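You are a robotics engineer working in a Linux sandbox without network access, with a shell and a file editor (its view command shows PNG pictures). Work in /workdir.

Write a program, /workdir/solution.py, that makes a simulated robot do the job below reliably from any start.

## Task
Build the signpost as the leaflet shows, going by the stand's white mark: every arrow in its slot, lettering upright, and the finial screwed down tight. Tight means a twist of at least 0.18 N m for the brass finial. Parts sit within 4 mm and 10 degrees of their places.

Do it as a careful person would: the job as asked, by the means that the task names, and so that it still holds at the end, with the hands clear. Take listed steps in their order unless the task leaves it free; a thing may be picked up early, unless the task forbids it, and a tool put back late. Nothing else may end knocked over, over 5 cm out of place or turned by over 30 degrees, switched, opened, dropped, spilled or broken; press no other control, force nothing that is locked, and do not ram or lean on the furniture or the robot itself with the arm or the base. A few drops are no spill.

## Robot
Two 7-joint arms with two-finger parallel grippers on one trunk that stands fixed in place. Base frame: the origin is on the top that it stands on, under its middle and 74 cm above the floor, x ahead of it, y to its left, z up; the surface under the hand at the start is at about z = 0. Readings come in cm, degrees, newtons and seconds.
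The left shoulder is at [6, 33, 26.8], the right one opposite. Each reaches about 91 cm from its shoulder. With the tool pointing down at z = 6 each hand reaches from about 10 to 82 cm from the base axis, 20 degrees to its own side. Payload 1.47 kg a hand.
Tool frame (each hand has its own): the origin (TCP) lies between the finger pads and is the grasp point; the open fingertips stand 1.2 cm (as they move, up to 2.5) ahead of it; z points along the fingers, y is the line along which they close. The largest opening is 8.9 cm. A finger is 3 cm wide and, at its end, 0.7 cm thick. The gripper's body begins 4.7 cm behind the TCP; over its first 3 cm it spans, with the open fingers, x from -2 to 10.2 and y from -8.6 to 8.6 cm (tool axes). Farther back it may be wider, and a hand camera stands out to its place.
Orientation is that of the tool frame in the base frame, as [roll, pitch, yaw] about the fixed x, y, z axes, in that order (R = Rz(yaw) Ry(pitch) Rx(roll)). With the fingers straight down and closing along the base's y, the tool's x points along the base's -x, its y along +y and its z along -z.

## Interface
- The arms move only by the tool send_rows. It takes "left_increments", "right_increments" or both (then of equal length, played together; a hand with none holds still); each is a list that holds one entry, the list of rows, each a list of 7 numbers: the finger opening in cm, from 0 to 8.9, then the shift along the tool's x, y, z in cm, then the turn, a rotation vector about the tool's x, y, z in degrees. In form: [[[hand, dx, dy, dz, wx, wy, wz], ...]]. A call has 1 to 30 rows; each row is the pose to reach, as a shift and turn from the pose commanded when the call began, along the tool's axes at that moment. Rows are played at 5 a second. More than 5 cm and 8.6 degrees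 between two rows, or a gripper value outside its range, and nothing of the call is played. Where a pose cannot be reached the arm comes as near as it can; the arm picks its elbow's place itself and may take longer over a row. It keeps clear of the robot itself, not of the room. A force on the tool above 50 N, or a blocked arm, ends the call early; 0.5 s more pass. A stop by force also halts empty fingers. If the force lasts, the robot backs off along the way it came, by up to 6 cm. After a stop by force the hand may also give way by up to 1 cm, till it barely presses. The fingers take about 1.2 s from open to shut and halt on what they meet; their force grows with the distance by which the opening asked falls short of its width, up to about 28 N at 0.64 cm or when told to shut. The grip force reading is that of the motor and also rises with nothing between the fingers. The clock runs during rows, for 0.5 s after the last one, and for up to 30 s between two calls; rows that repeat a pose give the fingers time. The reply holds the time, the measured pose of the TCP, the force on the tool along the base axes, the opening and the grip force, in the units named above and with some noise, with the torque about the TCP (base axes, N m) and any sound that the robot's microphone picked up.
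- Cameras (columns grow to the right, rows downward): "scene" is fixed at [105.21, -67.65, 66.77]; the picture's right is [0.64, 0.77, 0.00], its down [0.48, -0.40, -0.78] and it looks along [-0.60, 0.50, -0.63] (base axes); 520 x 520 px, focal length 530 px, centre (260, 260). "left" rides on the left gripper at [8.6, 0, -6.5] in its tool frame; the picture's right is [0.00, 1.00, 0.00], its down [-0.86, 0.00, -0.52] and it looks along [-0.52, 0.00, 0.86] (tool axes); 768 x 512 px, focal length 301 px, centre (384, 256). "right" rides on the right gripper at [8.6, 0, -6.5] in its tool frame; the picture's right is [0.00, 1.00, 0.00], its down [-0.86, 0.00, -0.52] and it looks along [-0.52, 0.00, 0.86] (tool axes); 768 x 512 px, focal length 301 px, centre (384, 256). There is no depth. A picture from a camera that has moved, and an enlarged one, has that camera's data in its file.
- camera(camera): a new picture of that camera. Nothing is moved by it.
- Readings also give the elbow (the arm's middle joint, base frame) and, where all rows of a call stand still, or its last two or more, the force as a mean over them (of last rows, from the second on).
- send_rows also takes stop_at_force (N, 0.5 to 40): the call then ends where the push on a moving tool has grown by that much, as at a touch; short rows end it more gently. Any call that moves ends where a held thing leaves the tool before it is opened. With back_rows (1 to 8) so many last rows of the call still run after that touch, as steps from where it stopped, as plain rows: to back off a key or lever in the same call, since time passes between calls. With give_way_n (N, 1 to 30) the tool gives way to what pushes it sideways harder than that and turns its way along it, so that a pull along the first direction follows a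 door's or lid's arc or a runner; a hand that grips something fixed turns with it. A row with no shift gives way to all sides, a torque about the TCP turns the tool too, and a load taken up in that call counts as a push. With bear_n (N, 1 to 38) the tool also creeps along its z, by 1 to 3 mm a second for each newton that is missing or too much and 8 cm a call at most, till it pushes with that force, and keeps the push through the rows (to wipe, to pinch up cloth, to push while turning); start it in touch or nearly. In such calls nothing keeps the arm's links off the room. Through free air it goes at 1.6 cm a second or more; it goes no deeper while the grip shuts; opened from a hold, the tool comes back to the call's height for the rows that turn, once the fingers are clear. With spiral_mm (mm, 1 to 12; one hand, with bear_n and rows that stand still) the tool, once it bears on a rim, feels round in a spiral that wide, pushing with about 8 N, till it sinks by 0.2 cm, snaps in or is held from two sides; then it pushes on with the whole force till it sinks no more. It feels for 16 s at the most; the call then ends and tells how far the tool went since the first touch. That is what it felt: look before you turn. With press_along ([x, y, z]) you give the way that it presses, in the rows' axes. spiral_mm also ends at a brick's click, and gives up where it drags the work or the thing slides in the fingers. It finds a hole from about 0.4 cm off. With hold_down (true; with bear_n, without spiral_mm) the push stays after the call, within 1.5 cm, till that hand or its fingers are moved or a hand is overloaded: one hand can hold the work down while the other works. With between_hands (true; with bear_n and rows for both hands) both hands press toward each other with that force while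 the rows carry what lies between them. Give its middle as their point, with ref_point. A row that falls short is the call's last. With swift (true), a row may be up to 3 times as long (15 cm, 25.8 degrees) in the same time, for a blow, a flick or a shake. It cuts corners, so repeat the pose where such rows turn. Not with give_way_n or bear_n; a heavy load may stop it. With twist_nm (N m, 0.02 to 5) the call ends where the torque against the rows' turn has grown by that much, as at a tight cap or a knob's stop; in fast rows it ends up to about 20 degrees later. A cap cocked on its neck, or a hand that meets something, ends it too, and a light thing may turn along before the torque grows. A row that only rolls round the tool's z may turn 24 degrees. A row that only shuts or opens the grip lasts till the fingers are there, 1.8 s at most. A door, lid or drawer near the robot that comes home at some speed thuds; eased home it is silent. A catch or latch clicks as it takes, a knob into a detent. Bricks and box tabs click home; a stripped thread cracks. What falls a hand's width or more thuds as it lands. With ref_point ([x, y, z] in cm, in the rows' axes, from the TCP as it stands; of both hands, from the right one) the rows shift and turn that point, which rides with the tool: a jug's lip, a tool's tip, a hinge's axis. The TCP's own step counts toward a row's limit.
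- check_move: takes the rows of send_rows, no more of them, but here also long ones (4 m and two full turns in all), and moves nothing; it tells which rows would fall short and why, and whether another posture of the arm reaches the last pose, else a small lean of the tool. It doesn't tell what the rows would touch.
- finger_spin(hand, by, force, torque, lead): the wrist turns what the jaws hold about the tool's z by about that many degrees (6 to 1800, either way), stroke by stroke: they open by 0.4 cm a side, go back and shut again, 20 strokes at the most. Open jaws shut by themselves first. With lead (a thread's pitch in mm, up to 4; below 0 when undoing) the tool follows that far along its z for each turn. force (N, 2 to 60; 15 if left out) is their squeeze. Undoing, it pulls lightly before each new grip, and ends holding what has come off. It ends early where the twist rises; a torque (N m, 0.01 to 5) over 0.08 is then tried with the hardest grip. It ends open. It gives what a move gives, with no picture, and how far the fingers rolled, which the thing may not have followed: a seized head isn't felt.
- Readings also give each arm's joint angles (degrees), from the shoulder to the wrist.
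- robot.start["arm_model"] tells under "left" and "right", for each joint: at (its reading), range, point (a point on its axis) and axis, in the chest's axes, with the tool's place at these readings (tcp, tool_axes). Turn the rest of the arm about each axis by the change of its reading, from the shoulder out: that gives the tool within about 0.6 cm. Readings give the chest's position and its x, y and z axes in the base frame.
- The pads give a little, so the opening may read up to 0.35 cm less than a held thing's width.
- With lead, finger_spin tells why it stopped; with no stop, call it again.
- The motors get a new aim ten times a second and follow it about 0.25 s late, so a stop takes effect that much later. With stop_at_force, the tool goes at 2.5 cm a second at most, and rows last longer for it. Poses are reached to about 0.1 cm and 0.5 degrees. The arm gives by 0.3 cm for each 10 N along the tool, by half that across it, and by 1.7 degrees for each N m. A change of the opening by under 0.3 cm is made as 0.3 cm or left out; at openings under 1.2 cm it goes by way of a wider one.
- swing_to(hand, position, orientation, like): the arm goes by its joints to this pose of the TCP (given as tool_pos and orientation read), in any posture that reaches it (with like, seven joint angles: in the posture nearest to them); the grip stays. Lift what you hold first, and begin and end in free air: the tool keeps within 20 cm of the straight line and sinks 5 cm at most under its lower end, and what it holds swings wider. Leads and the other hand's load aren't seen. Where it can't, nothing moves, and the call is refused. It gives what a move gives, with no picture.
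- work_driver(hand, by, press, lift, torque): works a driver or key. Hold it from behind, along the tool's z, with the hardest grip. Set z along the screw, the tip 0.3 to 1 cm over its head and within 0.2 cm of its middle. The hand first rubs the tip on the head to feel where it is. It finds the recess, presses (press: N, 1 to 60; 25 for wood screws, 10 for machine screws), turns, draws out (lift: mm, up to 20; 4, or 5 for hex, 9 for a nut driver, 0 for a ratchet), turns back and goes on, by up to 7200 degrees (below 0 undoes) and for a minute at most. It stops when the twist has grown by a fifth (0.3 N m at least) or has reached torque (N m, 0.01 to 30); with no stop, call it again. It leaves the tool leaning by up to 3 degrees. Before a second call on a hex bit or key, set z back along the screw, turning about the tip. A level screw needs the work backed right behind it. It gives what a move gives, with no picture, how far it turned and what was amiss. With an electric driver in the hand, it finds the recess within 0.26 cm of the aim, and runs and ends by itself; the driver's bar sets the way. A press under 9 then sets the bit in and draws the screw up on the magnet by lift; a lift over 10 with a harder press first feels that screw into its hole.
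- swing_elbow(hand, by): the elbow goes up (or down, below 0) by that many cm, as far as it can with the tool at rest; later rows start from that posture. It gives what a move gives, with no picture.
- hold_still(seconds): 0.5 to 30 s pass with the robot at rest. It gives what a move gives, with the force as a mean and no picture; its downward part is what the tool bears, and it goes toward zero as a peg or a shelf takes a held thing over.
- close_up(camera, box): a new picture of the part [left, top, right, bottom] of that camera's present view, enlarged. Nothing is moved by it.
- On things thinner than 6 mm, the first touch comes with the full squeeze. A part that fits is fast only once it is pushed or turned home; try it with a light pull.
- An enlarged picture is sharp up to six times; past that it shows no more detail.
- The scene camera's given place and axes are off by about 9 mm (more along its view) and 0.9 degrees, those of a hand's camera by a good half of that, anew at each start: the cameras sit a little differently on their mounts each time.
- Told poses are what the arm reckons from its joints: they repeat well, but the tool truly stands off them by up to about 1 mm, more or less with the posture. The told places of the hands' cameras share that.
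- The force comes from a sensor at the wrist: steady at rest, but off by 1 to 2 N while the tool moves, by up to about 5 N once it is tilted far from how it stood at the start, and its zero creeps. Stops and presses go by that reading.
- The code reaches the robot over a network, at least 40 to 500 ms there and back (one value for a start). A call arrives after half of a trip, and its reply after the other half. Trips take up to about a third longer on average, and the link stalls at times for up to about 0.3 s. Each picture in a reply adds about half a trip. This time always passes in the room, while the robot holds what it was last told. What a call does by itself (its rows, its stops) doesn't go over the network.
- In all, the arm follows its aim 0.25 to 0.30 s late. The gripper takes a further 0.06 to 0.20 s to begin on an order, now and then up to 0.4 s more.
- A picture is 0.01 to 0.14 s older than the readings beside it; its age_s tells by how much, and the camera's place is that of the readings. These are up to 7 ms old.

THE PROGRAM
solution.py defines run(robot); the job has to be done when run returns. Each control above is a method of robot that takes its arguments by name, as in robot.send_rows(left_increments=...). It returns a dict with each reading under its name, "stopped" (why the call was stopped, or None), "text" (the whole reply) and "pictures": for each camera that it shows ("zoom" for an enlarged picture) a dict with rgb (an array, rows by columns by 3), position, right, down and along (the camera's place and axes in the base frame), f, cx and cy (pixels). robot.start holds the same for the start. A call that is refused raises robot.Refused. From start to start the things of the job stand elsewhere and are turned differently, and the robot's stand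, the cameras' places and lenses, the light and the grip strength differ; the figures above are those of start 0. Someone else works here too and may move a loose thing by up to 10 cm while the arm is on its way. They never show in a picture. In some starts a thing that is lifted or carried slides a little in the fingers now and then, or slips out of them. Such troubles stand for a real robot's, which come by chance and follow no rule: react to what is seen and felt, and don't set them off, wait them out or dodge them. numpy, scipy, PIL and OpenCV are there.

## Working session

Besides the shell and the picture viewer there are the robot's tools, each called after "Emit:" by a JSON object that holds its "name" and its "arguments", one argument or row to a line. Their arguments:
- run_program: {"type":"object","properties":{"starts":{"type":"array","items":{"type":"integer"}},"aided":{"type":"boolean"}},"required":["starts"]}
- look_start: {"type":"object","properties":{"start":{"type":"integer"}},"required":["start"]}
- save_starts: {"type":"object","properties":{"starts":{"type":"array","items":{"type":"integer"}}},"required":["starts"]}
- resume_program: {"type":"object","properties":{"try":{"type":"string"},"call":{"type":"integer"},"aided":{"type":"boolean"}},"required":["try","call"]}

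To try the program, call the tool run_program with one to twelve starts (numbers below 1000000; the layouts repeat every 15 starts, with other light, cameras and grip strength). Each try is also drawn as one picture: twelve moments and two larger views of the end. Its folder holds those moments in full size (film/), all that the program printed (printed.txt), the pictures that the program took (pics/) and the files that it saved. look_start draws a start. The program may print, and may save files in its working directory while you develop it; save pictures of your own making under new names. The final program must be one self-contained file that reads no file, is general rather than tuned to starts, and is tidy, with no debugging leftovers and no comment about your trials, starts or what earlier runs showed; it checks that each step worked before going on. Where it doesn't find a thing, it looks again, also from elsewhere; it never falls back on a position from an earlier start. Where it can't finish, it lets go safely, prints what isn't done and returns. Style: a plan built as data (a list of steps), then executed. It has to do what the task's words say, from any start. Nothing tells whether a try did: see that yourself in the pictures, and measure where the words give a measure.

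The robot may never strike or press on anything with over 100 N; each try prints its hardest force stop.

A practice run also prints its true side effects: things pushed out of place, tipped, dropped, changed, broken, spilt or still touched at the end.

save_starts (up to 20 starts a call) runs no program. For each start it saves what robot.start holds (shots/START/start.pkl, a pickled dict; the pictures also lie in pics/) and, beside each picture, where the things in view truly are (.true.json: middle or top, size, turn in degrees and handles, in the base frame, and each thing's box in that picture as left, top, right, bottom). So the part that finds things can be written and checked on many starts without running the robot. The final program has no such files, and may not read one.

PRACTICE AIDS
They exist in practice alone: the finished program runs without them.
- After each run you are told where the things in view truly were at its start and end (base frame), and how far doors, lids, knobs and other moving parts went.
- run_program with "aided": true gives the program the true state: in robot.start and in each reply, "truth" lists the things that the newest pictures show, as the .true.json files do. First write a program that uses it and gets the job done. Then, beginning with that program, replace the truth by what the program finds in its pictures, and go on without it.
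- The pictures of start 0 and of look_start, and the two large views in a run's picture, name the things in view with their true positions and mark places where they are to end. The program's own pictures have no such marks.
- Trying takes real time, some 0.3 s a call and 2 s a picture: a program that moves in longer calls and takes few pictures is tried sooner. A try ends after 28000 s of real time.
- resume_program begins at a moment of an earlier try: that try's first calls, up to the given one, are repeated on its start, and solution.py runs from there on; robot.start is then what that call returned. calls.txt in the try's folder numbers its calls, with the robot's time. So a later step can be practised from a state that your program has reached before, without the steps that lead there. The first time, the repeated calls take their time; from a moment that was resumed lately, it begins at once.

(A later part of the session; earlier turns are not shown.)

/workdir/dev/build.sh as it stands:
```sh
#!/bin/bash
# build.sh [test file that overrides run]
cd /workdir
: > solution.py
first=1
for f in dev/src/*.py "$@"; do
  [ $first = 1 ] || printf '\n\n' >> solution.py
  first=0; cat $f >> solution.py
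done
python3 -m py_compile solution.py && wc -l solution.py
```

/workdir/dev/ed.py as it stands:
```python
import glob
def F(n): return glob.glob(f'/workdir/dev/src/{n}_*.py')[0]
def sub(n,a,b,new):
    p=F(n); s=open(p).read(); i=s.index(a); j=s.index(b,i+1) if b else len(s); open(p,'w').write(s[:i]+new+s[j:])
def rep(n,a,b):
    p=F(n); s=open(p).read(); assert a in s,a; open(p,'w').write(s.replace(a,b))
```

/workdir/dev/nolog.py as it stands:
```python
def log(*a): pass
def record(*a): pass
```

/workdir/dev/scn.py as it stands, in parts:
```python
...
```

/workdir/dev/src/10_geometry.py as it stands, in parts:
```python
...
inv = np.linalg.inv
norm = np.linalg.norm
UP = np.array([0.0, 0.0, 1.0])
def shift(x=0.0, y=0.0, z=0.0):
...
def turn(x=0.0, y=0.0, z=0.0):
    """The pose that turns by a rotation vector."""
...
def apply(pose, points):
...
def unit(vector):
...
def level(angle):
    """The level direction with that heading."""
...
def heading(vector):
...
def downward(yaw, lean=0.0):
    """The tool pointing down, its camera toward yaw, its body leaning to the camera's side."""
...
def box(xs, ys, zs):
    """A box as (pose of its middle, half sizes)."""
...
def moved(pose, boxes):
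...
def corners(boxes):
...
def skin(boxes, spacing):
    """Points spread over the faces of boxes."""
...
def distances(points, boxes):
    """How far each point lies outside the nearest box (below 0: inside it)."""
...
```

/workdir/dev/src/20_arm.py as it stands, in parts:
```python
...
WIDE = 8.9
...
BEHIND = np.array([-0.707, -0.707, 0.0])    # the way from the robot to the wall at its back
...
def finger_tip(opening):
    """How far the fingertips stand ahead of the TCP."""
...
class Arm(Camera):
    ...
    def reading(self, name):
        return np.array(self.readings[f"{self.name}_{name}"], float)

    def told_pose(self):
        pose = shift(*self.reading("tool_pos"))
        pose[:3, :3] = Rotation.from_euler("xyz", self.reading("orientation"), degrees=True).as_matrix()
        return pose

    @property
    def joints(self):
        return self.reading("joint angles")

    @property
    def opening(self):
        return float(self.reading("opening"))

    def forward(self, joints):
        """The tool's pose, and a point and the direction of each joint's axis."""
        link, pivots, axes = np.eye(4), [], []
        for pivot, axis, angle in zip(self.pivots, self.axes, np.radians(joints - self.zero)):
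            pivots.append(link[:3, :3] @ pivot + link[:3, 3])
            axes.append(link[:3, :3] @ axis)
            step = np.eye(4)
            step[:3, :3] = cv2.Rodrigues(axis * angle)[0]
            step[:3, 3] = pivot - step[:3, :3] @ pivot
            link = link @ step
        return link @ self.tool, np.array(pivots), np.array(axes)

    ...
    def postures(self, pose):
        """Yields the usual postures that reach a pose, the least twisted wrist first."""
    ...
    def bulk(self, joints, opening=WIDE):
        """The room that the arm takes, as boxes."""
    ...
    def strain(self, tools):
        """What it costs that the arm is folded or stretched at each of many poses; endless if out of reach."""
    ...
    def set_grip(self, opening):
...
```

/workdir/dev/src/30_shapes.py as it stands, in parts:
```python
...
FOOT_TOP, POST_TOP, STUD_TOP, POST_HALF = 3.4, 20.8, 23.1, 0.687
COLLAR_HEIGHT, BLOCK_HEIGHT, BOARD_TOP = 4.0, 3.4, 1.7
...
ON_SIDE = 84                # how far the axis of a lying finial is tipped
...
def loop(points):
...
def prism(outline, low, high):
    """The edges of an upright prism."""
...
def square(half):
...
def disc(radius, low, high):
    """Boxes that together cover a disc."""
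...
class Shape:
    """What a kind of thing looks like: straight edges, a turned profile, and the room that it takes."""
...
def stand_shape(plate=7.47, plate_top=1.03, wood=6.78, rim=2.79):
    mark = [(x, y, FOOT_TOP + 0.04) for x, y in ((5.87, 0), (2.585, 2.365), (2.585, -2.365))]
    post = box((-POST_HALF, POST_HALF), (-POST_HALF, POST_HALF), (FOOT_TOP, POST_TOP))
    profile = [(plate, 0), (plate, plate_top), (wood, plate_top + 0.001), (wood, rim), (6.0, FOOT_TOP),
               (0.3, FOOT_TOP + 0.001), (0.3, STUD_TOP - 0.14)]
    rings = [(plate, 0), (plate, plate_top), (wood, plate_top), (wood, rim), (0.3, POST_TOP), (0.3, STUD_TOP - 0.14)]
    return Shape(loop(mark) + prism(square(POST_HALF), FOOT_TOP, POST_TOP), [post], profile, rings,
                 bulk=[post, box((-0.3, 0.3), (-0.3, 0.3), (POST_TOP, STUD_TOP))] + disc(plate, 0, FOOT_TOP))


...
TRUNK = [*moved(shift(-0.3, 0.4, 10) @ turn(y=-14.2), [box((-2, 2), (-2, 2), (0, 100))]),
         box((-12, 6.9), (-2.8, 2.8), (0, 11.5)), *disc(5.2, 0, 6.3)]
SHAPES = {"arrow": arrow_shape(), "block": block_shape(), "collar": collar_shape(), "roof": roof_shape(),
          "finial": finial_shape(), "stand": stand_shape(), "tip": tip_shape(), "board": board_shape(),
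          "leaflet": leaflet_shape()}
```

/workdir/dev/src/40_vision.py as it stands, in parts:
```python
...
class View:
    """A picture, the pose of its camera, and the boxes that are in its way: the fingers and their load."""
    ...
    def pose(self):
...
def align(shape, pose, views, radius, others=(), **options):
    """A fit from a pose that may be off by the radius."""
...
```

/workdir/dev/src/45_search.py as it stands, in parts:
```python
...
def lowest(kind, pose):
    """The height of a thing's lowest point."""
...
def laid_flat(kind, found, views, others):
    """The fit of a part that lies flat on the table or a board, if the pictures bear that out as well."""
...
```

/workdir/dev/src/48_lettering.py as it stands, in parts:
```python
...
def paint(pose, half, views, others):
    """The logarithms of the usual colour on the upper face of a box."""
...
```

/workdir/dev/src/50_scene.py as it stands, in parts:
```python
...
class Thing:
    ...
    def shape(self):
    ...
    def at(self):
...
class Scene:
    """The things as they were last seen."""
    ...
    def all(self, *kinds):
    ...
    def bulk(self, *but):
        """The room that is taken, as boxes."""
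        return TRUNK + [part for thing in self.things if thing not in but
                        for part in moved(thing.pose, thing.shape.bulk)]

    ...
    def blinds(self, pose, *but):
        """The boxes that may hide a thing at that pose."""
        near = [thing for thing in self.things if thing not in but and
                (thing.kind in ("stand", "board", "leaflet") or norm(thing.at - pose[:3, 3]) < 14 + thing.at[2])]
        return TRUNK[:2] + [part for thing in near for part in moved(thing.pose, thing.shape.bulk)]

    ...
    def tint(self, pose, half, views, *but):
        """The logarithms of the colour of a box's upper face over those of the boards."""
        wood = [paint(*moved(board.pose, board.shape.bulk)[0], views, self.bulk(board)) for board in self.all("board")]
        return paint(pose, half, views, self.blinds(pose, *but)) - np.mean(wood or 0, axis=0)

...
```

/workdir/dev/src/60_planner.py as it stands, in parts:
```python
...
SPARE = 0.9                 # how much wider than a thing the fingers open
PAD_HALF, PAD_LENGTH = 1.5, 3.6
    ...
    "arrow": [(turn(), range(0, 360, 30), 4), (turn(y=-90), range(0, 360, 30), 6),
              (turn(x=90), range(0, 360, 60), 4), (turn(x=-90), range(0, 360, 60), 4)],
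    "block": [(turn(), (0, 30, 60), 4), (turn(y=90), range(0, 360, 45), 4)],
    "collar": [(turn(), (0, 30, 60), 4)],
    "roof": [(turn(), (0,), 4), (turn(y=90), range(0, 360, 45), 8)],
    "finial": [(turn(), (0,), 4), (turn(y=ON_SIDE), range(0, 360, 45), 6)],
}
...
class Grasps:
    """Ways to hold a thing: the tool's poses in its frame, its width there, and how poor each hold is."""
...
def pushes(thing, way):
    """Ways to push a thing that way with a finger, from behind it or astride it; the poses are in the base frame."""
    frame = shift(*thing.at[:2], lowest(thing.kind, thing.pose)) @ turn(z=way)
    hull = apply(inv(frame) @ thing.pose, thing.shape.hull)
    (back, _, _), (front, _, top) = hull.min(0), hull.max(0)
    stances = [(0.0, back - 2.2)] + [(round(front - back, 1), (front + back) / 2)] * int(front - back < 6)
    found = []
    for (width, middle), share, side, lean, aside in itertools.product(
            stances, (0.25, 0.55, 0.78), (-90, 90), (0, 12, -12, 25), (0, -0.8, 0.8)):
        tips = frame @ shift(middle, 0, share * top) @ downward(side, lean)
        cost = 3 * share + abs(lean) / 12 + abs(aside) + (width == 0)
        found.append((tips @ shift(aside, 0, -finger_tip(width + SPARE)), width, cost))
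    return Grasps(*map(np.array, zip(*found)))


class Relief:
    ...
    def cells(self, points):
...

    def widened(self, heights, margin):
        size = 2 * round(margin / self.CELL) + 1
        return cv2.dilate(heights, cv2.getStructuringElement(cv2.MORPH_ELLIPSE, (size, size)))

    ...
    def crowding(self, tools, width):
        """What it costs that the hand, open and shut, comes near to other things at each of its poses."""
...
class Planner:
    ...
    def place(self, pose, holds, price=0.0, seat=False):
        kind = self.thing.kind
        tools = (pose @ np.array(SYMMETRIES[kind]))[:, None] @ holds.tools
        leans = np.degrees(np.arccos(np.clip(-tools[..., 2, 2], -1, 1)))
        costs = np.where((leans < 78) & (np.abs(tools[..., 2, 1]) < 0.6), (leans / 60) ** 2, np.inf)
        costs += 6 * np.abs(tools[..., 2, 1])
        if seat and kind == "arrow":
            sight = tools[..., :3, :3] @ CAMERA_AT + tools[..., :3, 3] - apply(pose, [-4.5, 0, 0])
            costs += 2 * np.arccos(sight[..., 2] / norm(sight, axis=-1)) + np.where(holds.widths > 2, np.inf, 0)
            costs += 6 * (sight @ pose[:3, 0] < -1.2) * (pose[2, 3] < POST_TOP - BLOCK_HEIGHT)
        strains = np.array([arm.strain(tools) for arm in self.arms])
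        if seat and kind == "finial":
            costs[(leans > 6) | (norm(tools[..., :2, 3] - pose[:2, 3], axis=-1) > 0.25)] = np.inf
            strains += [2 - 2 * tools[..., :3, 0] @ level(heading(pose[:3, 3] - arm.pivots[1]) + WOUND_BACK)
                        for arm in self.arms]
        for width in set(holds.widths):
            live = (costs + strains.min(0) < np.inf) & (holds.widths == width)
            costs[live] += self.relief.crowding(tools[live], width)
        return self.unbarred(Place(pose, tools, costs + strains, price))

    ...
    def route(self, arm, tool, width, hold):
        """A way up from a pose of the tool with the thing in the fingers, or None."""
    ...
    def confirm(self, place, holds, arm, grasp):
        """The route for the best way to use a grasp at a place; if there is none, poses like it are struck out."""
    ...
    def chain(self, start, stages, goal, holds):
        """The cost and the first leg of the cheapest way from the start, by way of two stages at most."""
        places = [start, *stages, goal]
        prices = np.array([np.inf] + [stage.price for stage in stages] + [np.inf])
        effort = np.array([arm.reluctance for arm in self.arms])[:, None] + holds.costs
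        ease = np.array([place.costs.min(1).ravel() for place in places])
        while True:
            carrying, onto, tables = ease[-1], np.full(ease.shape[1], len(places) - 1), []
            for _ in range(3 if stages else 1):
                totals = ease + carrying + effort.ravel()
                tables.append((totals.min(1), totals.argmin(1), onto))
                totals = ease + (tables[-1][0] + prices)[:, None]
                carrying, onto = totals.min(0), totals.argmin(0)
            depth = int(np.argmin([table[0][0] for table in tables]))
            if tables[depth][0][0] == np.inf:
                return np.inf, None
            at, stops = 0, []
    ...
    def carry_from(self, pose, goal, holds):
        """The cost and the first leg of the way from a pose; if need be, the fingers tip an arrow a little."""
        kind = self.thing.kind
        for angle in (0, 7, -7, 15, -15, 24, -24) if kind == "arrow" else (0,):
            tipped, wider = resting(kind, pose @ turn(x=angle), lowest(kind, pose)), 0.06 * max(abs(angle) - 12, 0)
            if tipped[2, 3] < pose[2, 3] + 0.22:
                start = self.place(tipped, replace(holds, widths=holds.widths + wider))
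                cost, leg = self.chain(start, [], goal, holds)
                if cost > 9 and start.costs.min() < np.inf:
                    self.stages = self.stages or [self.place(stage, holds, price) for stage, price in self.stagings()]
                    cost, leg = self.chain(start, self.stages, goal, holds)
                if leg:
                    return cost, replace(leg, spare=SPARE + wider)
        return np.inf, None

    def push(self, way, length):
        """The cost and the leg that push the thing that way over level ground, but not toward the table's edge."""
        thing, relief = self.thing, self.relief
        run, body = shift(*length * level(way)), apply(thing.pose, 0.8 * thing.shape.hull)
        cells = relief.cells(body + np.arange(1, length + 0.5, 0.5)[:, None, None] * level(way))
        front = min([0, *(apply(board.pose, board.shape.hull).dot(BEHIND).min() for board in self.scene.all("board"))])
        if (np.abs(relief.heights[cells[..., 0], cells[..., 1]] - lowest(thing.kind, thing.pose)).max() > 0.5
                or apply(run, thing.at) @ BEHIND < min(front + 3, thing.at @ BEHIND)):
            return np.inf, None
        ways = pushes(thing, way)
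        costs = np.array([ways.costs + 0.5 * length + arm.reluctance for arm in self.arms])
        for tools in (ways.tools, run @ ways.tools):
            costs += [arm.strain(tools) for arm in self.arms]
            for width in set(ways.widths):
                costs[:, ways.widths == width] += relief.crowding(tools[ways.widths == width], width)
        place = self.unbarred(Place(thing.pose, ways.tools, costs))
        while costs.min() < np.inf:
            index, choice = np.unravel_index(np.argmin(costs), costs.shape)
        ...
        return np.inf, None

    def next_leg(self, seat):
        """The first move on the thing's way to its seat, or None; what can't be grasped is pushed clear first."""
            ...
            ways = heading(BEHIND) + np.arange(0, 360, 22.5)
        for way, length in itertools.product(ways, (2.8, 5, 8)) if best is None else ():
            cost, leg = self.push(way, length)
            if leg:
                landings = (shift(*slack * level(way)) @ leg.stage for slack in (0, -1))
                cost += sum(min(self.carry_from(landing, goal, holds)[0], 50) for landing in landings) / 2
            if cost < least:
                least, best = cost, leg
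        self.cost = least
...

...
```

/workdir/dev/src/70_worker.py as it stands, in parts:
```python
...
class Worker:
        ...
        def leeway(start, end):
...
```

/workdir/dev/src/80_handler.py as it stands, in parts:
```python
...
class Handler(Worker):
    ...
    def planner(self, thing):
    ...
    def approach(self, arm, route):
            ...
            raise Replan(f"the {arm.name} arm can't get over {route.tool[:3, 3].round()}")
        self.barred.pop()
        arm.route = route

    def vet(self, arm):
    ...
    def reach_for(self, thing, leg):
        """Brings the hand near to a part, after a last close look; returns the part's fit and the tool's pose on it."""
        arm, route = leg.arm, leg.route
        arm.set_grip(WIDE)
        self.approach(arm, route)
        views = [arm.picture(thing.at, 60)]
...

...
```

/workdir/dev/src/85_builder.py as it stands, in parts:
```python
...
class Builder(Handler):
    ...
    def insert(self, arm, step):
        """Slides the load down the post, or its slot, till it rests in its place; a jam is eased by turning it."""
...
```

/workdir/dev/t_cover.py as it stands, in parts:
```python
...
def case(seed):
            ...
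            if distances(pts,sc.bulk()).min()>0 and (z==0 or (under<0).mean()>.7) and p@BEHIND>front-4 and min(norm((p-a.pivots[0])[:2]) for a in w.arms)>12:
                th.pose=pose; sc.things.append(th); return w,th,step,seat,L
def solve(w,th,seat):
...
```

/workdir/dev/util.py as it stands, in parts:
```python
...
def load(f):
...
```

View /workdir/dev/a.png

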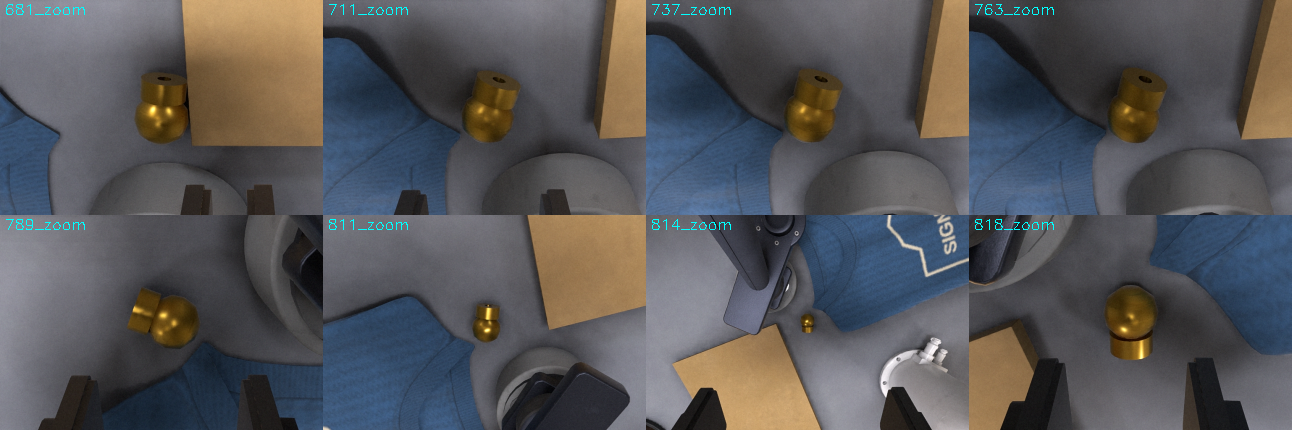

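```bash
cd /workdir; cat > dev/t_x.py <<'EOF'
import sys; sys.path.insert(0,'/workdir/dev')
from scn import *
import json
from PIL import Image
class C: mount=None
def view(n,run='033_start110'):
    f=f'/workdir/runs/{run}/pics/{n}_zoom.'; return View(dict(json.load(open(f+'json')),rgb=np.array(Image.open(f+'png').convert('RGB'))),C)
for n in (681,707,711,733,737,759,763,784,789,811,814,818):
    v=view(n); ray=v.pose[:3,:3]@np.r_[(v.size/2-v.centre)/v.f,1]; p=v.pose[:3,3]+ray*(1.3-v.pose[2,3])/ray[2]
    best=[]
    for yaw in range(0,360,30):
        f=align(SHAPES['finial'],shift(*p)@turn(z=yaw)@turn(y=ON_SIDE),[v],1.5,slack=(1,1,1,15,15,15),reaches=(.4,.3,.2,.12)); best.append((f.score,f))
    f=max(best,key=lambda b:b[0])[1]; g=laid_flat('finial',f,[v],[])
    print(n,'aimed',p,'best',round(f.score,2),f.count,f.pose[:3,3],round(heading(f.pose[:3,2])),'flat',round(g.score,2),g.pose[:3,3],round(heading(g.pose[:3,2])))
EOF
cd dev; python3 t_x.py
```

```text
681 aimed [6.7 6.6 1.3] best 0.82 103 [6.2 6.3 0.5] -143 flat 0.82 [6.2 6.3 0.5] -143
707 aimed [-0.4  6.4  1.3] best 0.42 77 [0.2 5.1 1.5] -40 flat 0.37 [0.1 5.  1.3] -37
711 aimed [3.7 9.9 1.3] best 0.8 103 [3.3 9.3 0.5] -156 flat 0.8 [3.3 9.3 0.5] -156
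733 aimed [-6.6  1.4  1.3] best 0.53 84 [-7.1  0.9  1.4] 92 flat 0.53 [-7.1  0.9  1.3] 91
737 aimed [3.6 9.7 1.3] best 0.81 103 [3.2 9.2 0.5] -156 flat 0.81 [3.2 9.2 0.5] -156
759 aimed [-14.9  -5.6   1.3] best 0.63 86 [-16.4  -5.7   1.5] 1 flat 0.63 [-16.6  -5.9   1.3] 2
763 aimed [3.6 9.7 1.3] best 0.81 102 [3.2 9.1 0.6] -156 flat 0.81 [3.2 9.1 0.6] -156
784 aimed [4.3 9.5 1.3] best 0.85 76 [ 4.1  9.5 -0.1] -156 flat 0.73 [4.3 9.4 1.3] -157
789 aimed [4.4 9.3 1.3] best 0.78 71 [4.  9.3 0.4] -156 flat 0.71 [4.3 9.1 1.2] -156
811 aimed [3.7 9.9 1.3] best 0.8 104 [3.4 9.5 0.3] -156 flat 0.8 [3.4 9.5 0.3] -156
814 aimed [3.8 8.4 1.3] best 0.93 83 [ 4.   8.5 -0.2] -155 flat 0.93 [ 4.   8.5 -0.2] -155
818 aimed [3.8 8.5 1.3] best 0.8 82 [3.8 8.6 0.6] -156 flat 0.76 [3.6 8.5 1.2] -156
```

```bash
cd /workdir; cat >> dev/t_x.py <<'EOF'
print()
sc=Scene()
for a,b,p in ((707,711,(3.7,9.9)),(733,737,(3.6,9.7)),(759,763,(3.6,9.7)),(784,789,(4.4,9.3)),(814,818,(3.8,8.5))):
    out=[]
    for yaw in (-156,-136,-116,24,None):
        pose=shift(*p,1.3)@turn(z=yaw)@turn(y=ON_SIDE) if yaw else shift(*p,1.65)
        f=sc.confirm(Thing('finial',pose),[view(a),view(b)]); out.append(round(f.score,2))
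    print(a,b,out)
EOF
cd dev; python3 t_x.py | tail -5; cd ..;  python3 - <<'EOF'
import glob,json,numpy as np
fs=sorted(glob.glob('runs/033_start110/pics/*.json'),key=lambda f:int(f.split('/')[-1].split('_')[0]))
for f in fs:
    n=int(f.split('/')[-1].split('_')[0]); m=json.load(open(f)); p=np.array(m['position']); 
    if 680<n<712 or 788<n<815: print(n,p.round(0),round(m['f']),end=' | ')
EOF
```

```text
707 711 [0.58, 0.33, 0.36, 0.36, 0.36]
733 737 [0.69, 0.4, 0.35, 0.38, 0.33]
759 763 [0.69, 0.29, 0.32, 0.35, 0.32]
784 789 [0.67, 0.38, 0.32, 0.33, 0.55]
814 818 [0.72, 0.5, 0.41, 0.32, 0.44]
681 [16. 10. 19.] 1013 | 690 [26. 20. 48.] 471 | 692 [46.  1. 50.] 489 | 694 [ 65. -22.  46.] 445 | 696 [ 56. -45.  50.] 493 | 698 [ 38. -26.  52.] 513 | 701 [18. -3. 50.] 486 | 704 [ 60. -31.  46.] 464 | 707 [11. 16. 37.] 446 | 711 [11. 16. 17.] 912 | 789 [10.  5. 19.] 968 | 793 [26. 20. 48.] 471 | 795 [46.  1. 50.] 490 | 797 [ 65. -22.  46.] 447 | 799 [ 56. -45.  50.] 493 | 801 [ 38. -26.  52.] 513 | 804 [18. -3. 50.] 487 | 807 [ 60. -31.  46.] 465 | 809 [ 39. -11.  40.] 1387 | 811 [16. 16. 40.] 1026 | 814 [-2.  7. 40.] 508 | 
```

```bash
cd /workdir; cat > /tmp/e.py <<'EOF'
import sys; sys.path.insert(0,'/workdir/dev')
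from ed import *
rep(80,'''        arm, route = leg.arm, leg.route
        arm.set_grip(WIDE)
''','''        arm, route, thing.sure = leg.arm, leg.route, False
        arm.set_grip(WIDE)
''')
rep(80,'''        self.barred.pop()
        arm.load, arm.taken = thing,''','''        self.barred.pop()
        thing.sure = True
        arm.load, arm.taken = thing,''')
rep(60,'''        for way, length in itertools.product(ways, (2.8, 5, 8)) if best is None else ():
            cost, leg = self.push(way, length)
            if leg:
                landings = (shift(*slack * level(way)) @ leg.stage for slack in (0, -1))
                cost += sum(min(self.carry_from(landing, goal, holds)[0], 50) for landing in landings) / 2
''','''        for way, length in itertools.product(ways, (2.8, 5, 8)) if best is None else ():
            cost, leg = self.push(way, length)
            if leg:
                worst = 50 + 3 * self.awkwardness(leg.stage)
                landings = (shift(*slack * level(way)) @ leg.stage for slack in (0, -1))
                cost += sum(min(self.carry_from(landing, goal, holds)[0], worst) for landing in landings) / 2
''')
rep(60,'''    def next_leg(self, seat):''','''    def awkwardness(self, pose):
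        """How badly a thing at that pose lies: near to tall things, or far from the arms."""
        reach = min(norm(pose[:2, 3] - arm.pivots[1, :2]) for arm in self.arms)
        return max(15 - distances(apply(pose, self.thing.shape.hull), self.room).mean(), 0) + max(reach - 60, 0)

    def next_leg(self, seat):''')
EOF
python3 /tmp/e.py; dev/build.sh dev/nolog.py; cd dev; export OMP_NUM_THREADS=1; python3 t_cover.py - 75 90 131 1018 1035
cat > t_x.py <<'EOF'
from t_cover import *
ims=[]
for seed in map(int,sys.argv[1:]):
    w,th,step,seat,L=case(seed); im=np.full((440,440,3),255,np.uint8); c=th.at[:2]
    px=lambda p:np.int32(np.c_[220-(p[:,1]-c[1])*8,220-(p[:,0]-c[0])*8])
    for t in sorted(w.scene.things,key=lambda t:t.at[2]):
        for b in moved(t.pose,t.shape.bulk): cv2.polylines(im,[cv2.convexHull(px(corners([b])))],True,(255,0,0) if t is th else (0,0,0),1)
    cv2.putText(im,str(seed),(5,20),0,.6,(0,0,255),1); ims.append(im)
from PIL import Image; Image.fromarray(np.hstack(ims)).save('/workdir/dev/a.png')
EOF
python3 t_x.py 131 1018 1035
```

```text
2396 solution.py
75 L0 purple arrow at 16.1 cm [ 81.1 -30.    0.6] slant 90 stand 36  | r PUSH c104 11s | r PUSH c107 9s | r PUSH c108 8s NO WAY 8s
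90 L0 purple arrow at 16.1 cm [ 82.2 -30.    0.6] slant 90 stand 37  | r PUSH c110 9s NO WAY 7s
131 L11 green arrow at 12.7 cm [ 52.8 -21.9   0.6] slant 90 stand 14  | r PUSH c72 0s | r PUSH c70 0s | r PUSH c71 0s | r PUSH c68 0s | r PUSH c71 0s ENDLESS
1018 L13 roof at 21.7 cm [39.6 -3.7  0.7] slant 180 stand 11  NO WAY 0s
1035 L0 blue arrow at 9.3 cm [ 66.4 -17.6   1.3] slant 180 stand 18  | r PUSH c68 6s | r PUSH c73 6s NO WAY 5s
```

View /workdir/dev/a.png

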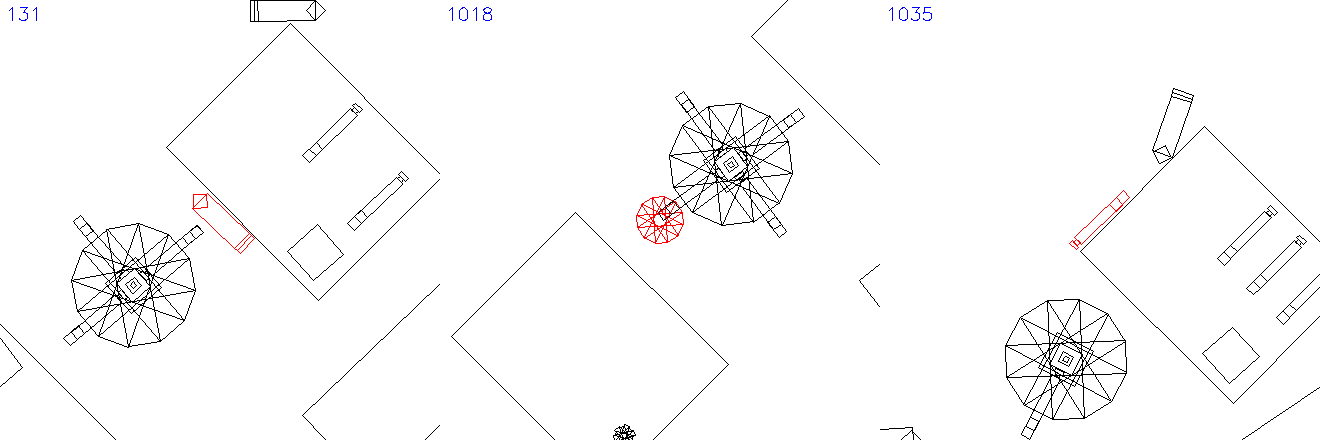

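```bash
cd /workdir; cat > /tmp/e.py <<'EOF'
import sys; sys.path.insert(0,'/workdir/dev')
from ed import *
rep(60,'''              (turn(x=90), range(0, 360, 60), 4), (turn(x=-90), range(0, 360, 60), 4)],
    "block": [(turn(), (0, 30, 60), 4), (turn(y=90), range(0, 360, 45), 4)],
    "collar": [(turn(), (0, 30, 60), 4)],
    "roof": [(turn(), (0,), 4), (turn(y=90), range(0, 360, 45), 8)],
''','''              *((turn(x=roll), range(0, 360, 60), 4) for roll in (90, -90, 180))],
    "block": [(turn(), (0, 30, 60), 4), (turn(y=90), range(0, 360, 45), 4), (turn(y=180), (0, 45), 4)],
    "collar": [(turn(), (0, 30, 60), 4), (turn(y=90), range(0, 180, 45), 4)],
    "roof": [(turn(), (0,), 4), (turn(y=90), range(0, 360, 45), 8), (turn(y=180), (0,), 4)],
''')
rep(60,'by way of two stages at most','by way of three stages at most')
rep(60,'for _ in range(3 if stages else 1):','for _ in range(4 if stages else 1):')
rep(60,'itertools.product(ways, (2.8, 5, 8))','itertools.product(ways, (2.8, 5, 8, 14))')
EOF
python3 /tmp/e.py; dev/build.sh dev/nolog.py; cd dev; export OMP_NUM_THREADS=1; /usr/bin/time -f %MkB python3 t_cover.py - 75 90 131 1018 1035; grep -h PUSH /tmp/c0.txt /tmp/c1.txt | cut -c1-150
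```

```text
2396 solution.py
18 L3 roof at 21.7 cm [ 38.3 -19.4   0.7] slant 0 stand 12  | r PUSH c11 3s | r c1 0s
50 L5 pink arrow at 19.5 cm [27.2 -8.7  0.6] slant 90 stand 18  | r PUSH c24 7s | r c14 7s | r c4 0s
75 L0 purple arrow at 16.1 cm [ 81.1 -30.    0.6] slant 90 stand 36  | r PUSH c57 9s | r PUSH c58 9s | r PUSH c58 8s NO WAY 7s
90 L0 purple arrow at 16.1 cm [ 82.2 -30.    0.6] slant 90 stand 37  | r PUSH c58 8s NO WAY 7s
104 L14 block at 19.3 cm [ 43.4 -21.5   2.5] slant 90 stand 11  | r PUSH c10 1s | r c4 0s
131 L11 green arrow at 12.7 cm [ 52.8 -21.9   0.6] slant 90 stand 14  | r PUSH c58 0s | r PUSH c55 0s | r PUSH c58 0s | r PUSH c55 0s | r PUSH c58 0s 
1035 L0 blue arrow at 9.3 cm [ 66.4 -17.6   1.3] slant 180 stand 18  | r PUSH c57 6s | r PUSH c57 5s NO WAY 6sbash: /usr/bin/time: No such file or directory
```

```bash
cd /workdir/dev; echo "    import resource; print(resource.getrusage(0).ru_maxrss//1000,'MB')" >> t_cover.py; export OMP_NUM_THREADS=1; python3 t_cover.py - 75 90 131 1018 1035 18 50 104
```

```text
75 L0 purple arrow at 16.1 cm [ 81.1 -30.    0.6] slant 90 stand 36  | r PUSH c104 9s | r PUSH c107 8s | r PUSH c108 7s NO WAY 6s
90 L0 purple arrow at 16.1 cm [ 82.2 -30.    0.6] slant 90 stand 37  | r PUSH c110 7s NO WAY 7s
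131 L11 green arrow at 12.7 cm [ 52.8 -21.9   0.6] slant 90 stand 14  | r PUSH c60 6s | r c20 6s | r c13 6s | r c3 0s
1018 L13 roof at 21.7 cm [39.6 -3.7  0.7] slant 180 stand 11  NO WAY 0s
1035 L0 blue arrow at 9.3 cm [ 66.4 -17.6   1.3] slant 180 stand 18  | r c21 5s | r c12 5s | r c4 0s
18 L3 roof at 21.7 cm [ 38.3 -19.4   0.7] slant 0 stand 12  | r PUSH c11 3s | r c1 0s
50 L5 pink arrow at 19.5 cm [27.2 -8.7  0.6] slant 90 stand 18  | r PUSH c24 8s | r c14 7s | r c4 0s
104 L14 block at 19.3 cm [ 43.4 -21.5   2.5] slant 90 stand 11  | r PUSH c10 2s | r c4 0s
304 MB
```

```bash
cd /workdir; cat > /tmp/e.py <<'EOF'
import sys; sys.path.insert(0,'/workdir/dev')
from ed import *
sub(60,'    stances = [(0.0, back - 2.2)]','    return Grasps(*map(np.array, zip(*found)))','''    stances = [(0.0, back - 2.2, 0), (0.0, back - 2.2, 28), (round(front - back, 1), (front + back) / 2, 0)]
    found = []
    for (width, middle, rake), share, side, lean, aside in itertools.product(
            stances[:2 + (front - back < 6)], (0.25, 0.55, 0.78), (-90, 90), (0, 12, -12, 25), (0, -0.8, 0.8)):
        tips = frame @ shift(middle - (1 - share) * top * np.tan(np.radians(rake)), 0, share * top) @ turn(y=rake)
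        cost = 3 * share + abs(lean) / 12 + abs(aside) + (width == 0) + rake / 8
        found.append((tips @ downward(side, lean) @ shift(aside, 0, -finger_tip(width + SPARE)), width, cost))
''')
rep(60,'''"""Ways to push a thing that way with a finger, from behind it or astride it; the poses are in the base frame."""''','''"""Poses to push a thing that way with a finger: from behind it, leaning over it like a rake, or astride it."""''')
EOF
python3 /tmp/e.py; dev/build.sh dev/nolog.py; cd dev; export OMP_NUM_THREADS=1; python3 t_cover.py - 75 90 1018; python3 - <<'EOF'
from t_cover import *
w,th,step,seat,L=case(75); p=w.planner(th); pose=th.pose
ways = heading(pose[:3, np.argmin(np.abs(pose[2, :3]))]) + np.arange(0, 360, 90); print(ways, heading(pose[:3,0]),[(t.at,heading(t.pose[:3,0])) for t in w.scene.all('board')])
for way in ways: print(way,[p.push(way,l)[0] for l in (2.8,5,8)])
EOF
```

```text
2396 solution.py
75 L0 purple arrow at 16.1 cm [ 81.1 -30.    0.6] slant 90 stand 36  | r PUSH c104 10s | r PUSH c107 8s | r PUSH c108 7s NO WAY 7s
90 L0 purple arrow at 16.1 cm [ 82.2 -30.    0.6] slant 90 stand 37  | r PUSH c110 8s NO WAY 7s
1018 L13 roof at 21.7 cm [39.6 -3.7  0.7] slant 180 stand 11  NO WAY 0s
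286 MB
[-80.4   9.6  99.6 189.6] -80.41625364583602 [(array([ 60.7, -32.5,   0. ]), np.float64(45.12617106347546)), (array([22.7,  4.8,  0.1]), np.float64(43.03087600739452))]
-80.41625364583602 [np.float64(7.155410195238644), np.float64(9.351182827051126), np.float64(10.881043486031013)]
9.583746354163978 [inf, inf, inf]
99.58374635416398 [inf, inf, inf]
189.58374635416396 [inf, inf, inf]
```

```bash
cd /workdir/dev; export OMP_NUM_THREADS=1; python3 - <<'EOF'
from t_cover import *
for seed in (75,90):
    w,th,step,seat,L=case(seed); p=w.planner(th); pose=th.pose; relief=p.relief
    way=[a for a in heading(pose[:3, np.argmin(np.abs(pose[2, :3]))]) + np.arange(0, 360, 90) if level(a)[0]<-.7][0]
    body=apply(th.pose,.8*th.shape.hull); cells = relief.cells(body + np.arange(1, 2.8 + 0.5, 0.5)[:, None, None] * level(way))
    ws=pushes(th,way); print(way,'ground',relief.heights[cells[..., 0], cells[..., 1]].max(),'strain',np.isfinite(w.right.strain(ws.tools)).sum(),len(ws.tools),'crowd',np.isfinite(relief.crowding(ws.tools[ws.widths==0],0.)).sum())
    ok=[k for k in range(len(ws.tools)) if np.isfinite(w.right.strain(ws.tools[k])) and list(w.right.postures(ws.tools[k]))]; print(len(ok),[bool(p.route(w.right,ws.tools[k],ws.widths[k],inv(ws.tools[k])@th.pose)) for k in ok[:5]])
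EOF
```

```text
189.58374635416396 ground 0.0 strain 72 216 crowd 58
72 [False, False, False, False, False]
203.07596558473386 ground -0.0 strain 63 216 crowd 58
63 [False, False, False, False, False]
```

```bash
cd /workdir/dev; export OMP_NUM_THREADS=1; python3 - <<'EOF'
from t_cover import *
w,th,step,seat,L=case(75); p=w.planner(th); arm=w.right
ws=pushes(th,189.6); cr=p.relief.crowding(ws.tools,0.)
for k in range(len(ws.tools)):
    tool=ws.tools[k]
    if np.isfinite(arm.strain(tool)) and k%9==0:
        near = shift(*3.5 * unit(UP - tool[2, 1] * tool[:3, 1])) @ tool; above=shift(z=5)@near
        j=next(arm.postures(tool)); print(k,tool[:3,3],round(ws.costs[k],1),cr[k],np.round(arm.strain(tool),2),j,[None if (s:=arm.solve(q,j)) is None else round(arm.leeway(s,p.room)) for q in(tool,near,above)],bool(p.route(arm,tool,0.,inv(tool)@th.pose)))
EOF
```

```text
72 [ 83.9 -29.5   2.5] 5.2 inf 0.74 [   0.7   61.4    2.2   67.4    4.9   23.5 -102.3] [-1, 0, 1] False
81 [ 83.9 -28.5   2.3] 7.3 inf 0.79 [ 11.4  64.   -7.1  62.9 -37.8  31.5 -54.6] [0, 1, 2] False
90 [ 83.9 -29.    2.4] 6.2 inf 0.72 [  7.1  61.4  -5.   68.  -15.3  22.9 102. ] [0, 1, 2] False
99 [ 83.7 -29.    2.8] 7.2 inf 0.7 [  7.1  60.5  -4.9  69.1 -15.5  22.7 -78. ] [0, 1, 2] False
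108 [ 83.7 -29.5   2.8] 6.2 inf 0.72 [ 0.6 60.5  2.2 68.4  5.  23.4 77.6] [-1, 1, 2] False
117 [ 84.  -30.6   2.6] 8.2 inf 1.06 [-7.2 70.6  4.7 48.4 37.7 48.1 45.2] [-4, -2, -1] False
126 [ 83.7 -30.1   3.1] 7.8 inf 0.82 [  -3.4   62.4    4.7   63.2   25.4   32.  -123.7] [-2, 0, 1] False
135 [ 83.7 -30.1   3.1] 7.8 inf 0.82 [-3.4 62.4  4.7 63.1 25.4 32.  56.3] [-2, 0, 1] False
```

```bash
cd /workdir; cat > /tmp/e.py <<'EOF'
import sys; sys.path.insert(0,'/workdir/dev')
from ed import *
sub(60,'    stances = [(0.0, back - 2.2, 0)','    return Grasps(*map(np.array, zip(*found)))','''    stances = [(0.0, back - 2.2)] + [(round(front - back, 1), (front + back) / 2)] * int(front - back < 6)
    found = []
    for (width, middle), share, side, lean, aside in itertools.product(
            stances, (0.25, 0.55, 0.78), (-90, 90), (0, 12, -12, 25), (0, -0.8, 0.8)):
        tips = frame @ shift(middle, 0, share * top) @ downward(side, lean)
        cost = 3 * share + abs(lean) / 12 + abs(aside) + (width == 0)
        found.append((tips @ shift(aside, 0, -finger_tip(width + SPARE)), width, cost))
''')
rep(60,'''"""Poses to push a thing that way with a finger: from behind it, leaning over it like a rake, or astride it."""''','''"""Ways to push a thing that way with a finger, from behind it or astride it; the poses are in the base frame."""''')
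p='/workdir/dev/t_cover.py'; s=open(p).read()
s=s.replace("                th.pose=pose; sc.things.append(th)","""                if seed>=2000:
                    d=level(rng.uniform(0,360)); n=next((n for n in range(1,100) if distances(pts+.1*n*d,sc.bulk()).min()<0.03),None)
                    if n is None or z: continue
                    pose=shift(*.1*(n-1)*d)@pose
                    if pose[:3,3]@BEHIND<front-4: continue
                th.pose=pose; sc.things.append(th)""")
open(p,'w').write(s)
EOF
python3 /tmp/e.py; dev/build.sh dev/nolog.py; cd dev; export OMP_NUM_THREADS=1 OPENBLAS_NUM_THREADS=1; (timeout 560 python3 t_cover.py 2000 200 > /tmp/c2.txt 2>&1 &  timeout 560 python3 t_cover.py 3000 200 > /tmp/c3.txt 2>&1; wait); cat /tmp/c2.txt /tmp/c3.txt | wc -l; grep -c PUSH /tmp/c2.txt /tmp/c3.txt; grep -hE 'NO WAY|ENDLESS|Error' /tmp/c2.txt /tmp/c3.txt | cut -c1-170
```

```text
2396 solution.py
178
/tmp/c2.txt:9
/tmp/c3.txt:4
2013 L3 green arrow at 12.7 cm [ 53.6 -21.3   0.6] slant 90 stand 16  NO WAY 0s
2026 L1 black arrow at 19.5 cm [ 53.4 -17.5   0.6] slant 90 stand 9  NO WAY 8s
2031 L6 white arrow at 16.1 cm [19.2 -1.8  0.6] slant 90 stand 18  | r PUSH c75 0s NO WAY 0s
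2038 L13 finial at 24.0 cm [ 55.7 -11.4   1.3] slant 84 stand 9  NO WAY 1s
2048 L8 roof at 21.7 cm [ 40.  -22.8   0.7] slant 180 stand 11  NO WAY 0s
2056 L1 block at 15.9 cm [ 36.3 -12.3   2.5] slant 90 stand 10  NO WAY 0s
2057 L2 purple arrow at 16.1 cm [ 51.  -22.6   0.6] slant 90 stand 12  NO WAY 0s
2058 L3 white arrow at 16.1 cm [ 43.4 -16.9   1.3] slant 180 stand 8  NO WAY 0s
2065 L10 yellow arrow at 9.3 cm [35.3 -2.9  0.6] slant 90 stand 12  NO WAY 0s
2068 L13 purple arrow at 16.1 cm [ 53.3 -18.6   0.6] slant 90 stand 9  NO WAY 0s
2077 L7 roof at 21.7 cm [ 9.  -4.8  0.7] slant 180 stand 35  NO WAY 1s
3015 L0 block at 15.9 cm [40.1 -7.7  2.5] slant 90 stand 10  NO WAY 0s
3018 L3 white arrow at 16.1 cm [ 42.2 -46.6   0.6] slant 90 stand 38  NO WAY 0s
3020 L5 white arrow at 16.1 cm [ 54.2 -14.4   0.6] slant 90 stand 9  | r PUSH c78 0s NO WAY 0s
3028 L13 yellow arrow at 9.3 cm [13.  -6.2  0.6] slant 90 stand 34  | l PUSH c88 0s NO WAY 0s
3048 L3 roof at 21.7 cm [33.7 -9.1  0.7] slant 0 stand 11  NO WAY 0s
3049 L4 finial at 24.0 cm [-0.3  7.   1.3] slant 84 stand 49  NO WAY 6s
3084 L9 white arrow at 16.1 cm [ 42.2 -18.2   1.3] slant 0 stand 8  NO WAY 0s
3085 L10 block at 19.3 cm [ 34.5 -36.    1.7] slant 180 stand 26  NO WAY 0s
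3090 L0 blue arrow at 9.3 cm [ 71.5 -39.9   0.6] slant 90 stand 35  NO WAY 0s
3091 L1 yellow arrow at 9.3 cm [34.1 -2.4  0.6] slant 90 stand 15  NO WAY 0s
3092 L2 black arrow at 19.5 cm [ 36.7 -20.4   0.6] slant 90 stand 9  NO WAY 0s
```

```bash
cd /workdir; cat > /tmp/e.py <<'EOF'
import sys; sys.path.insert(0,'/workdir/dev')
from ed import *
rep(30,'''    return Shape(loop(mark) + prism(square(POST_HALF), FOOT_TOP, POST_TOP), [post], profile, rings,
                 bulk=[post, box((-0.3, 0.3), (-0.3, 0.3), (POST_TOP, STUD_TOP))] + disc(plate, 0, FOOT_TOP))
''','''    stud = box((-0.3, 0.3), (-0.3, 0.3), (POST_TOP, STUD_TOP))
    return Shape(loop(mark) + prism(square(POST_HALF), FOOT_TOP, POST_TOP), [post], profile, rings,
                 bulk=[post, stud, *disc(plate, 0, plate_top), *disc(wood, plate_top, FOOT_TOP)])
''')
rep(60,'''            stances, (0.25, 0.55, 0.78), (-90, 90), (0, 12, -12, 25), (0, -0.8, 0.8)):
        tips = frame @ shift(middle, 0, share * top) @ downward(side, lean)
''','''            stances, (0.25, 0.55), (-90, 90), (0, 15, -15, 30, -30, 45, 60), (0, -0.8, 0.8)):
        tips = frame @ shift(middle, 0, share * top + PAD_HALF * abs(level(lean)[1])) @ downward(side, lean)
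''')
sub(60,'        thing, relief = self.thing, self.relief\n        run, body','        ways = pushes(thing, way)','''        thing, relief, run = self.thing, self.relief, shift(*length * level(way))
        if not self.can_slide(way, length):
            return np.inf, None
''')
rep(60,'''    def push(self, way, length):
        """The cost and the leg that push the thing that way over level ground, but not toward the table's edge."""
''','''    def can_slide(self, way, length):
        """Whether the thing can slide that way: over free and level ground, and not toward the table's edge."""
        thing, boards = self.thing, [part for board in self.scene.all("board") for part in board.bulk]
        steps = np.arange(1, length + 0.5, 0.5)[:, None] * level(way)
        body = (apply(thing.pose, 0.8 * skin(thing.shape.bulk, 1.0)) + steps[:, None]).reshape(-1, 3)
        front = min(corners(boards).dot(BEHIND).min(), 0) if boards else 0
        return (distances(body, self.scene.bulk(thing)).min() > 0
                and (thing.low < BOARD_TOP / 2 or distances(body * [1, 1, 0] + UP, boards).max() < 0)
                and (thing.at + steps[-1]) @ BEHIND >= min(front + 3, thing.at @ BEHIND))

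    def push(self, way, length):
        """The cost and the leg that push the thing that way."""
''')
rep(60,'''        kind = self.thing.kind
        for angle in (0, 7, -7''','''        kind = self.thing.kind
        if self.relief.over(apply(pose, 0.95 * skin(self.thing.shape.bulk, 0.5))).max() > FOOT_TOP + COLLAR_HEIGHT:
            return np.inf, None
        for angle in (0, 7, -7''')
rep(60,'''"""The cost and the first leg of the way from a pose; if need be, the fingers tip an arrow a little."""''','''"""The cost and the first leg of the way from a pose with nothing over it; an arrow may be tipped a little."""''')
rep(60,'''    def widened(self, heights, margin):''','''    def over(self, points):
        """The heights of what is above or below the points."""
        return self.heights[tuple(self.cells(points).T)]

    def widened(self, heights, margin):''')
rep(50,'''    @property
    def at(self):
        return self.pose[:3, 3]
''','''    @property
    def at(self):
        return self.pose[:3, 3]

    @property
    def low(self):
        return lowest(self.kind, self.pose)

    @property
    def bulk(self):
        return moved(self.pose, self.shape.bulk)
''')
rep(50,'''        return TRUNK + [part for thing in self.things if thing not in but
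                        for part in moved(thing.pose, thing.shape.bulk)]''','''        return TRUNK + [part for thing in self.things if thing not in but for part in thing.bulk]''')
rep(50,'for thing in near for part in moved(thing.pose, thing.shape.bulk)]','for thing in near for part in thing.bulk]')
rep(50,'paint(*moved(board.pose, board.shape.bulk)[0], views','paint(*board.bulk[0], views')
rep(60,'frame = shift(*thing.at[:2], lowest(thing.kind, thing.pose)) @','frame = shift(*thing.at[:2], thing.low) @')
EOF
python3 /tmp/e.py; dev/build.sh dev/nolog.py; cd dev; export OMP_NUM_THREADS=1 OPENBLAS_NUM_THREADS=1; (python3 t_cover.py - 1018 2013 2026 2031 2038 2048 2056 2057 2058 2065 2068 2077 > /tmp/d0.txt 2>&1 & python3 t_cover.py - 3015 3018 3020 3028 3048 3049 3084 3085 3090 3091 3092 > /tmp/d1.txt 2>&1; wait); cat /tmp/d0.txt /tmp/d1.txt | cut -c1-170
```

```text
2416 solution.py
1018 L13 roof at 21.7 cm [39.6 -3.7  0.7] slant 180 stand 11  | r PUSH c24 5s | r c14 1s | r c5 0s
2013 L3 green arrow at 12.7 cm [ 53.6 -21.3   0.6] slant 90 stand 16  NO WAY 2s
2026 L1 black arrow at 19.5 cm [ 53.4 -17.5   0.6] slant 90 stand 9  | r PUSH c77 7s | r PUSH c39 9s | r c18 8s | r c14 8s | r c4 0s
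2031 L6 white arrow at 16.1 cm [19.2 -1.8  0.6] slant 90 stand 18  | r PUSH c72 0s NO WAY 0s
2038 L13 finial at 24.0 cm [ 55.7 -11.4   1.3] slant 84 stand 9  NO WAY 2s
2048 L8 roof at 21.7 cm [ 40.  -22.8   0.7] slant 180 stand 11  | r PUSH c76 2s | r PUSH c27 4s | r c14 1s | r c3 0s
2056 L1 block at 15.9 cm [ 36.3 -12.3   2.5] slant 90 stand 10  | r PUSH c15 4s | r c7 3s | r c1 0s
2057 L2 purple arrow at 16.1 cm [ 51.  -22.6   0.6] slant 90 stand 12  NO WAY 0s
2058 L3 white arrow at 16.1 cm [ 43.4 -16.9   1.3] slant 180 stand 8  | r PUSH c82 0s | r PUSH c30 8s | r c16 7s | r c11 7s | r c3 0s
2065 L10 yellow arrow at 9.3 cm [35.3 -2.9  0.6] slant 90 stand 12  | r c22 6s | r c12 6s | r c3 0s
2068 L13 purple arrow at 16.1 cm [ 53.3 -18.6   0.6] slant 90 stand 9  | r PUSH c87 0s | r PUSH c37 8s | r c17 7s | r c12 7s | r c2 0s
2077 L7 roof at 21.7 cm [ 9.  -4.8  0.7] slant 180 stand 35  NO WAY 3s
331 MB
3015 L0 block at 15.9 cm [40.1 -7.7  2.5] slant 90 stand 10  | r PUSH c13 2s | r c4 0s
3018 L3 white arrow at 16.1 cm [ 42.2 -46.6   0.6] slant 90 stand 38  NO WAY 2s
3020 L5 white arrow at 16.1 cm [ 54.2 -14.4   0.6] slant 90 stand 9  | r PUSH c76 0s NO WAY 0s
3028 L13 yellow arrow at 9.3 cm [13.  -6.2  0.6] slant 90 stand 34  | l PUSH c87 0s NO WAY 0s
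3048 L3 roof at 21.7 cm [33.7 -9.1  0.7] slant 0 stand 11  | r PUSH c80 2s | r PUSH c13 3s | r c1 0s
3049 L4 finial at 24.0 cm [-0.3  7.   1.3] slant 84 stand 49  NO WAY 8s
3084 L9 white arrow at 16.1 cm [ 42.2 -18.2   1.3] slant 0 stand 8  | r PUSH c80 0s | r PUSH c82 0s | l PUSH c25 8s | r c6 7s | r c1 0s
3085 L10 block at 19.3 cm [ 34.5 -36.    1.7] slant 180 stand 26  NO WAY 1s
3090 L0 blue arrow at 9.3 cm [ 71.5 -39.9   0.6] slant 90 stand 35  NO WAY 0s
3091 L1 yellow arrow at 9.3 cm [34.1 -2.4  0.6] slant 90 stand 15  | r PUSH c36 7s | l c19 6s | r c2 0s
3092 L2 black arrow at 19.5 cm [ 36.7 -20.4   0.6] slant 90 stand 9  | r PUSH c84 0s | l PUSH c37 7s | r c17 7s | r c12 7s | r c3 0s
328 MB
```

```bash
cd /workdir/dev; cat > t_x.py <<'EOF'
from t_cover import *
ims=[]
for seed in map(int,sys.argv[1:]):
    w,th,step,seat,L=case(seed); im=np.full((330,330,3),255,np.uint8); c=th.at[:2]
    px=lambda p:np.int32(np.c_[165-(p[:,1]-c[1])*8,165-(p[:,0]-c[0])*8])
    for b in w.scene.bulk(th)+th.bulk: cv2.polylines(im,[cv2.convexHull(px(corners([b])))],True,(0,0,0),1)
    for b in th.bulk: cv2.polylines(im,[cv2.convexHull(px(corners([b])))],True,(255,0,0),1)
    p=w.planner(th); ways=heading(th.pose[:3, np.argmin(np.abs(th.pose[2, :3]))]) + np.arange(0, 360, 90)
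    print(seed,[(round(a),[int(p.can_slide(a,l)) for l in(2.8,5,8,14)],round(float(p.push(a,2.8)[0]),1)) for a in ways])
    cv2.putText(im,str(seed),(5,20),0,.6,(0,0,255),1); ims.append(im)
from PIL import Image; Image.fromarray(np.vstack([np.hstack(ims[:4]),np.hstack(ims[4:])])).save('/workdir/dev/a.png')
EOF
python3 t_x.py 2013 2031 2057 3020 3028 3090 2038 3085
```

```text
2013 [(-124, [0, 0, 0, 0], inf), (-34, [0, 0, 0, 0], inf), (56, [1, 1, 1, 0], inf), (146, [1, 1, 0, 0], inf)]
2031 [(42, [1, 1, 1, 1], inf), (132, [0, 0, 0, 0], inf), (222, [1, 0, 0, 0], 6.7), (312, [1, 1, 1, 1], inf)]
2057 [(83, [1, 1, 1, 0], inf), (173, [0, 0, 0, 0], inf), (263, [0, 0, 0, 0], inf), (353, [0, 0, 0, 0], inf)]
3020 [(69, [1, 0, 0, 0], inf), (159, [0, 0, 0, 0], inf), (249, [1, 1, 1, 0], 7.1), (339, [1, 0, 0, 0], inf)]
3028 [(139, [1, 0, 0, 0], 9.8), (229, [1, 1, 1, 1], inf), (319, [1, 1, 0, 0], inf), (409, [0, 0, 0, 0], inf)]
3090 [(54, [0, 0, 0, 0], inf), (144, [0, 0, 0, 0], inf), (234, [1, 1, 1, 1], inf), (324, [1, 1, 1, 1], inf)]
2038 [(-90, [1, 1, 1, 0], inf), (0, [0, 0, 0, 0], inf), (90, [0, 0, 0, 0], inf), (180, [0, 0, 0, 0], inf)]
3085 [(-139, [1, 0, 0, 0], inf), (-49, [1, 1, 1, 1], inf), (41, [0, 0, 0, 0], inf), (131, [1, 1, 1, 1], inf)]
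```

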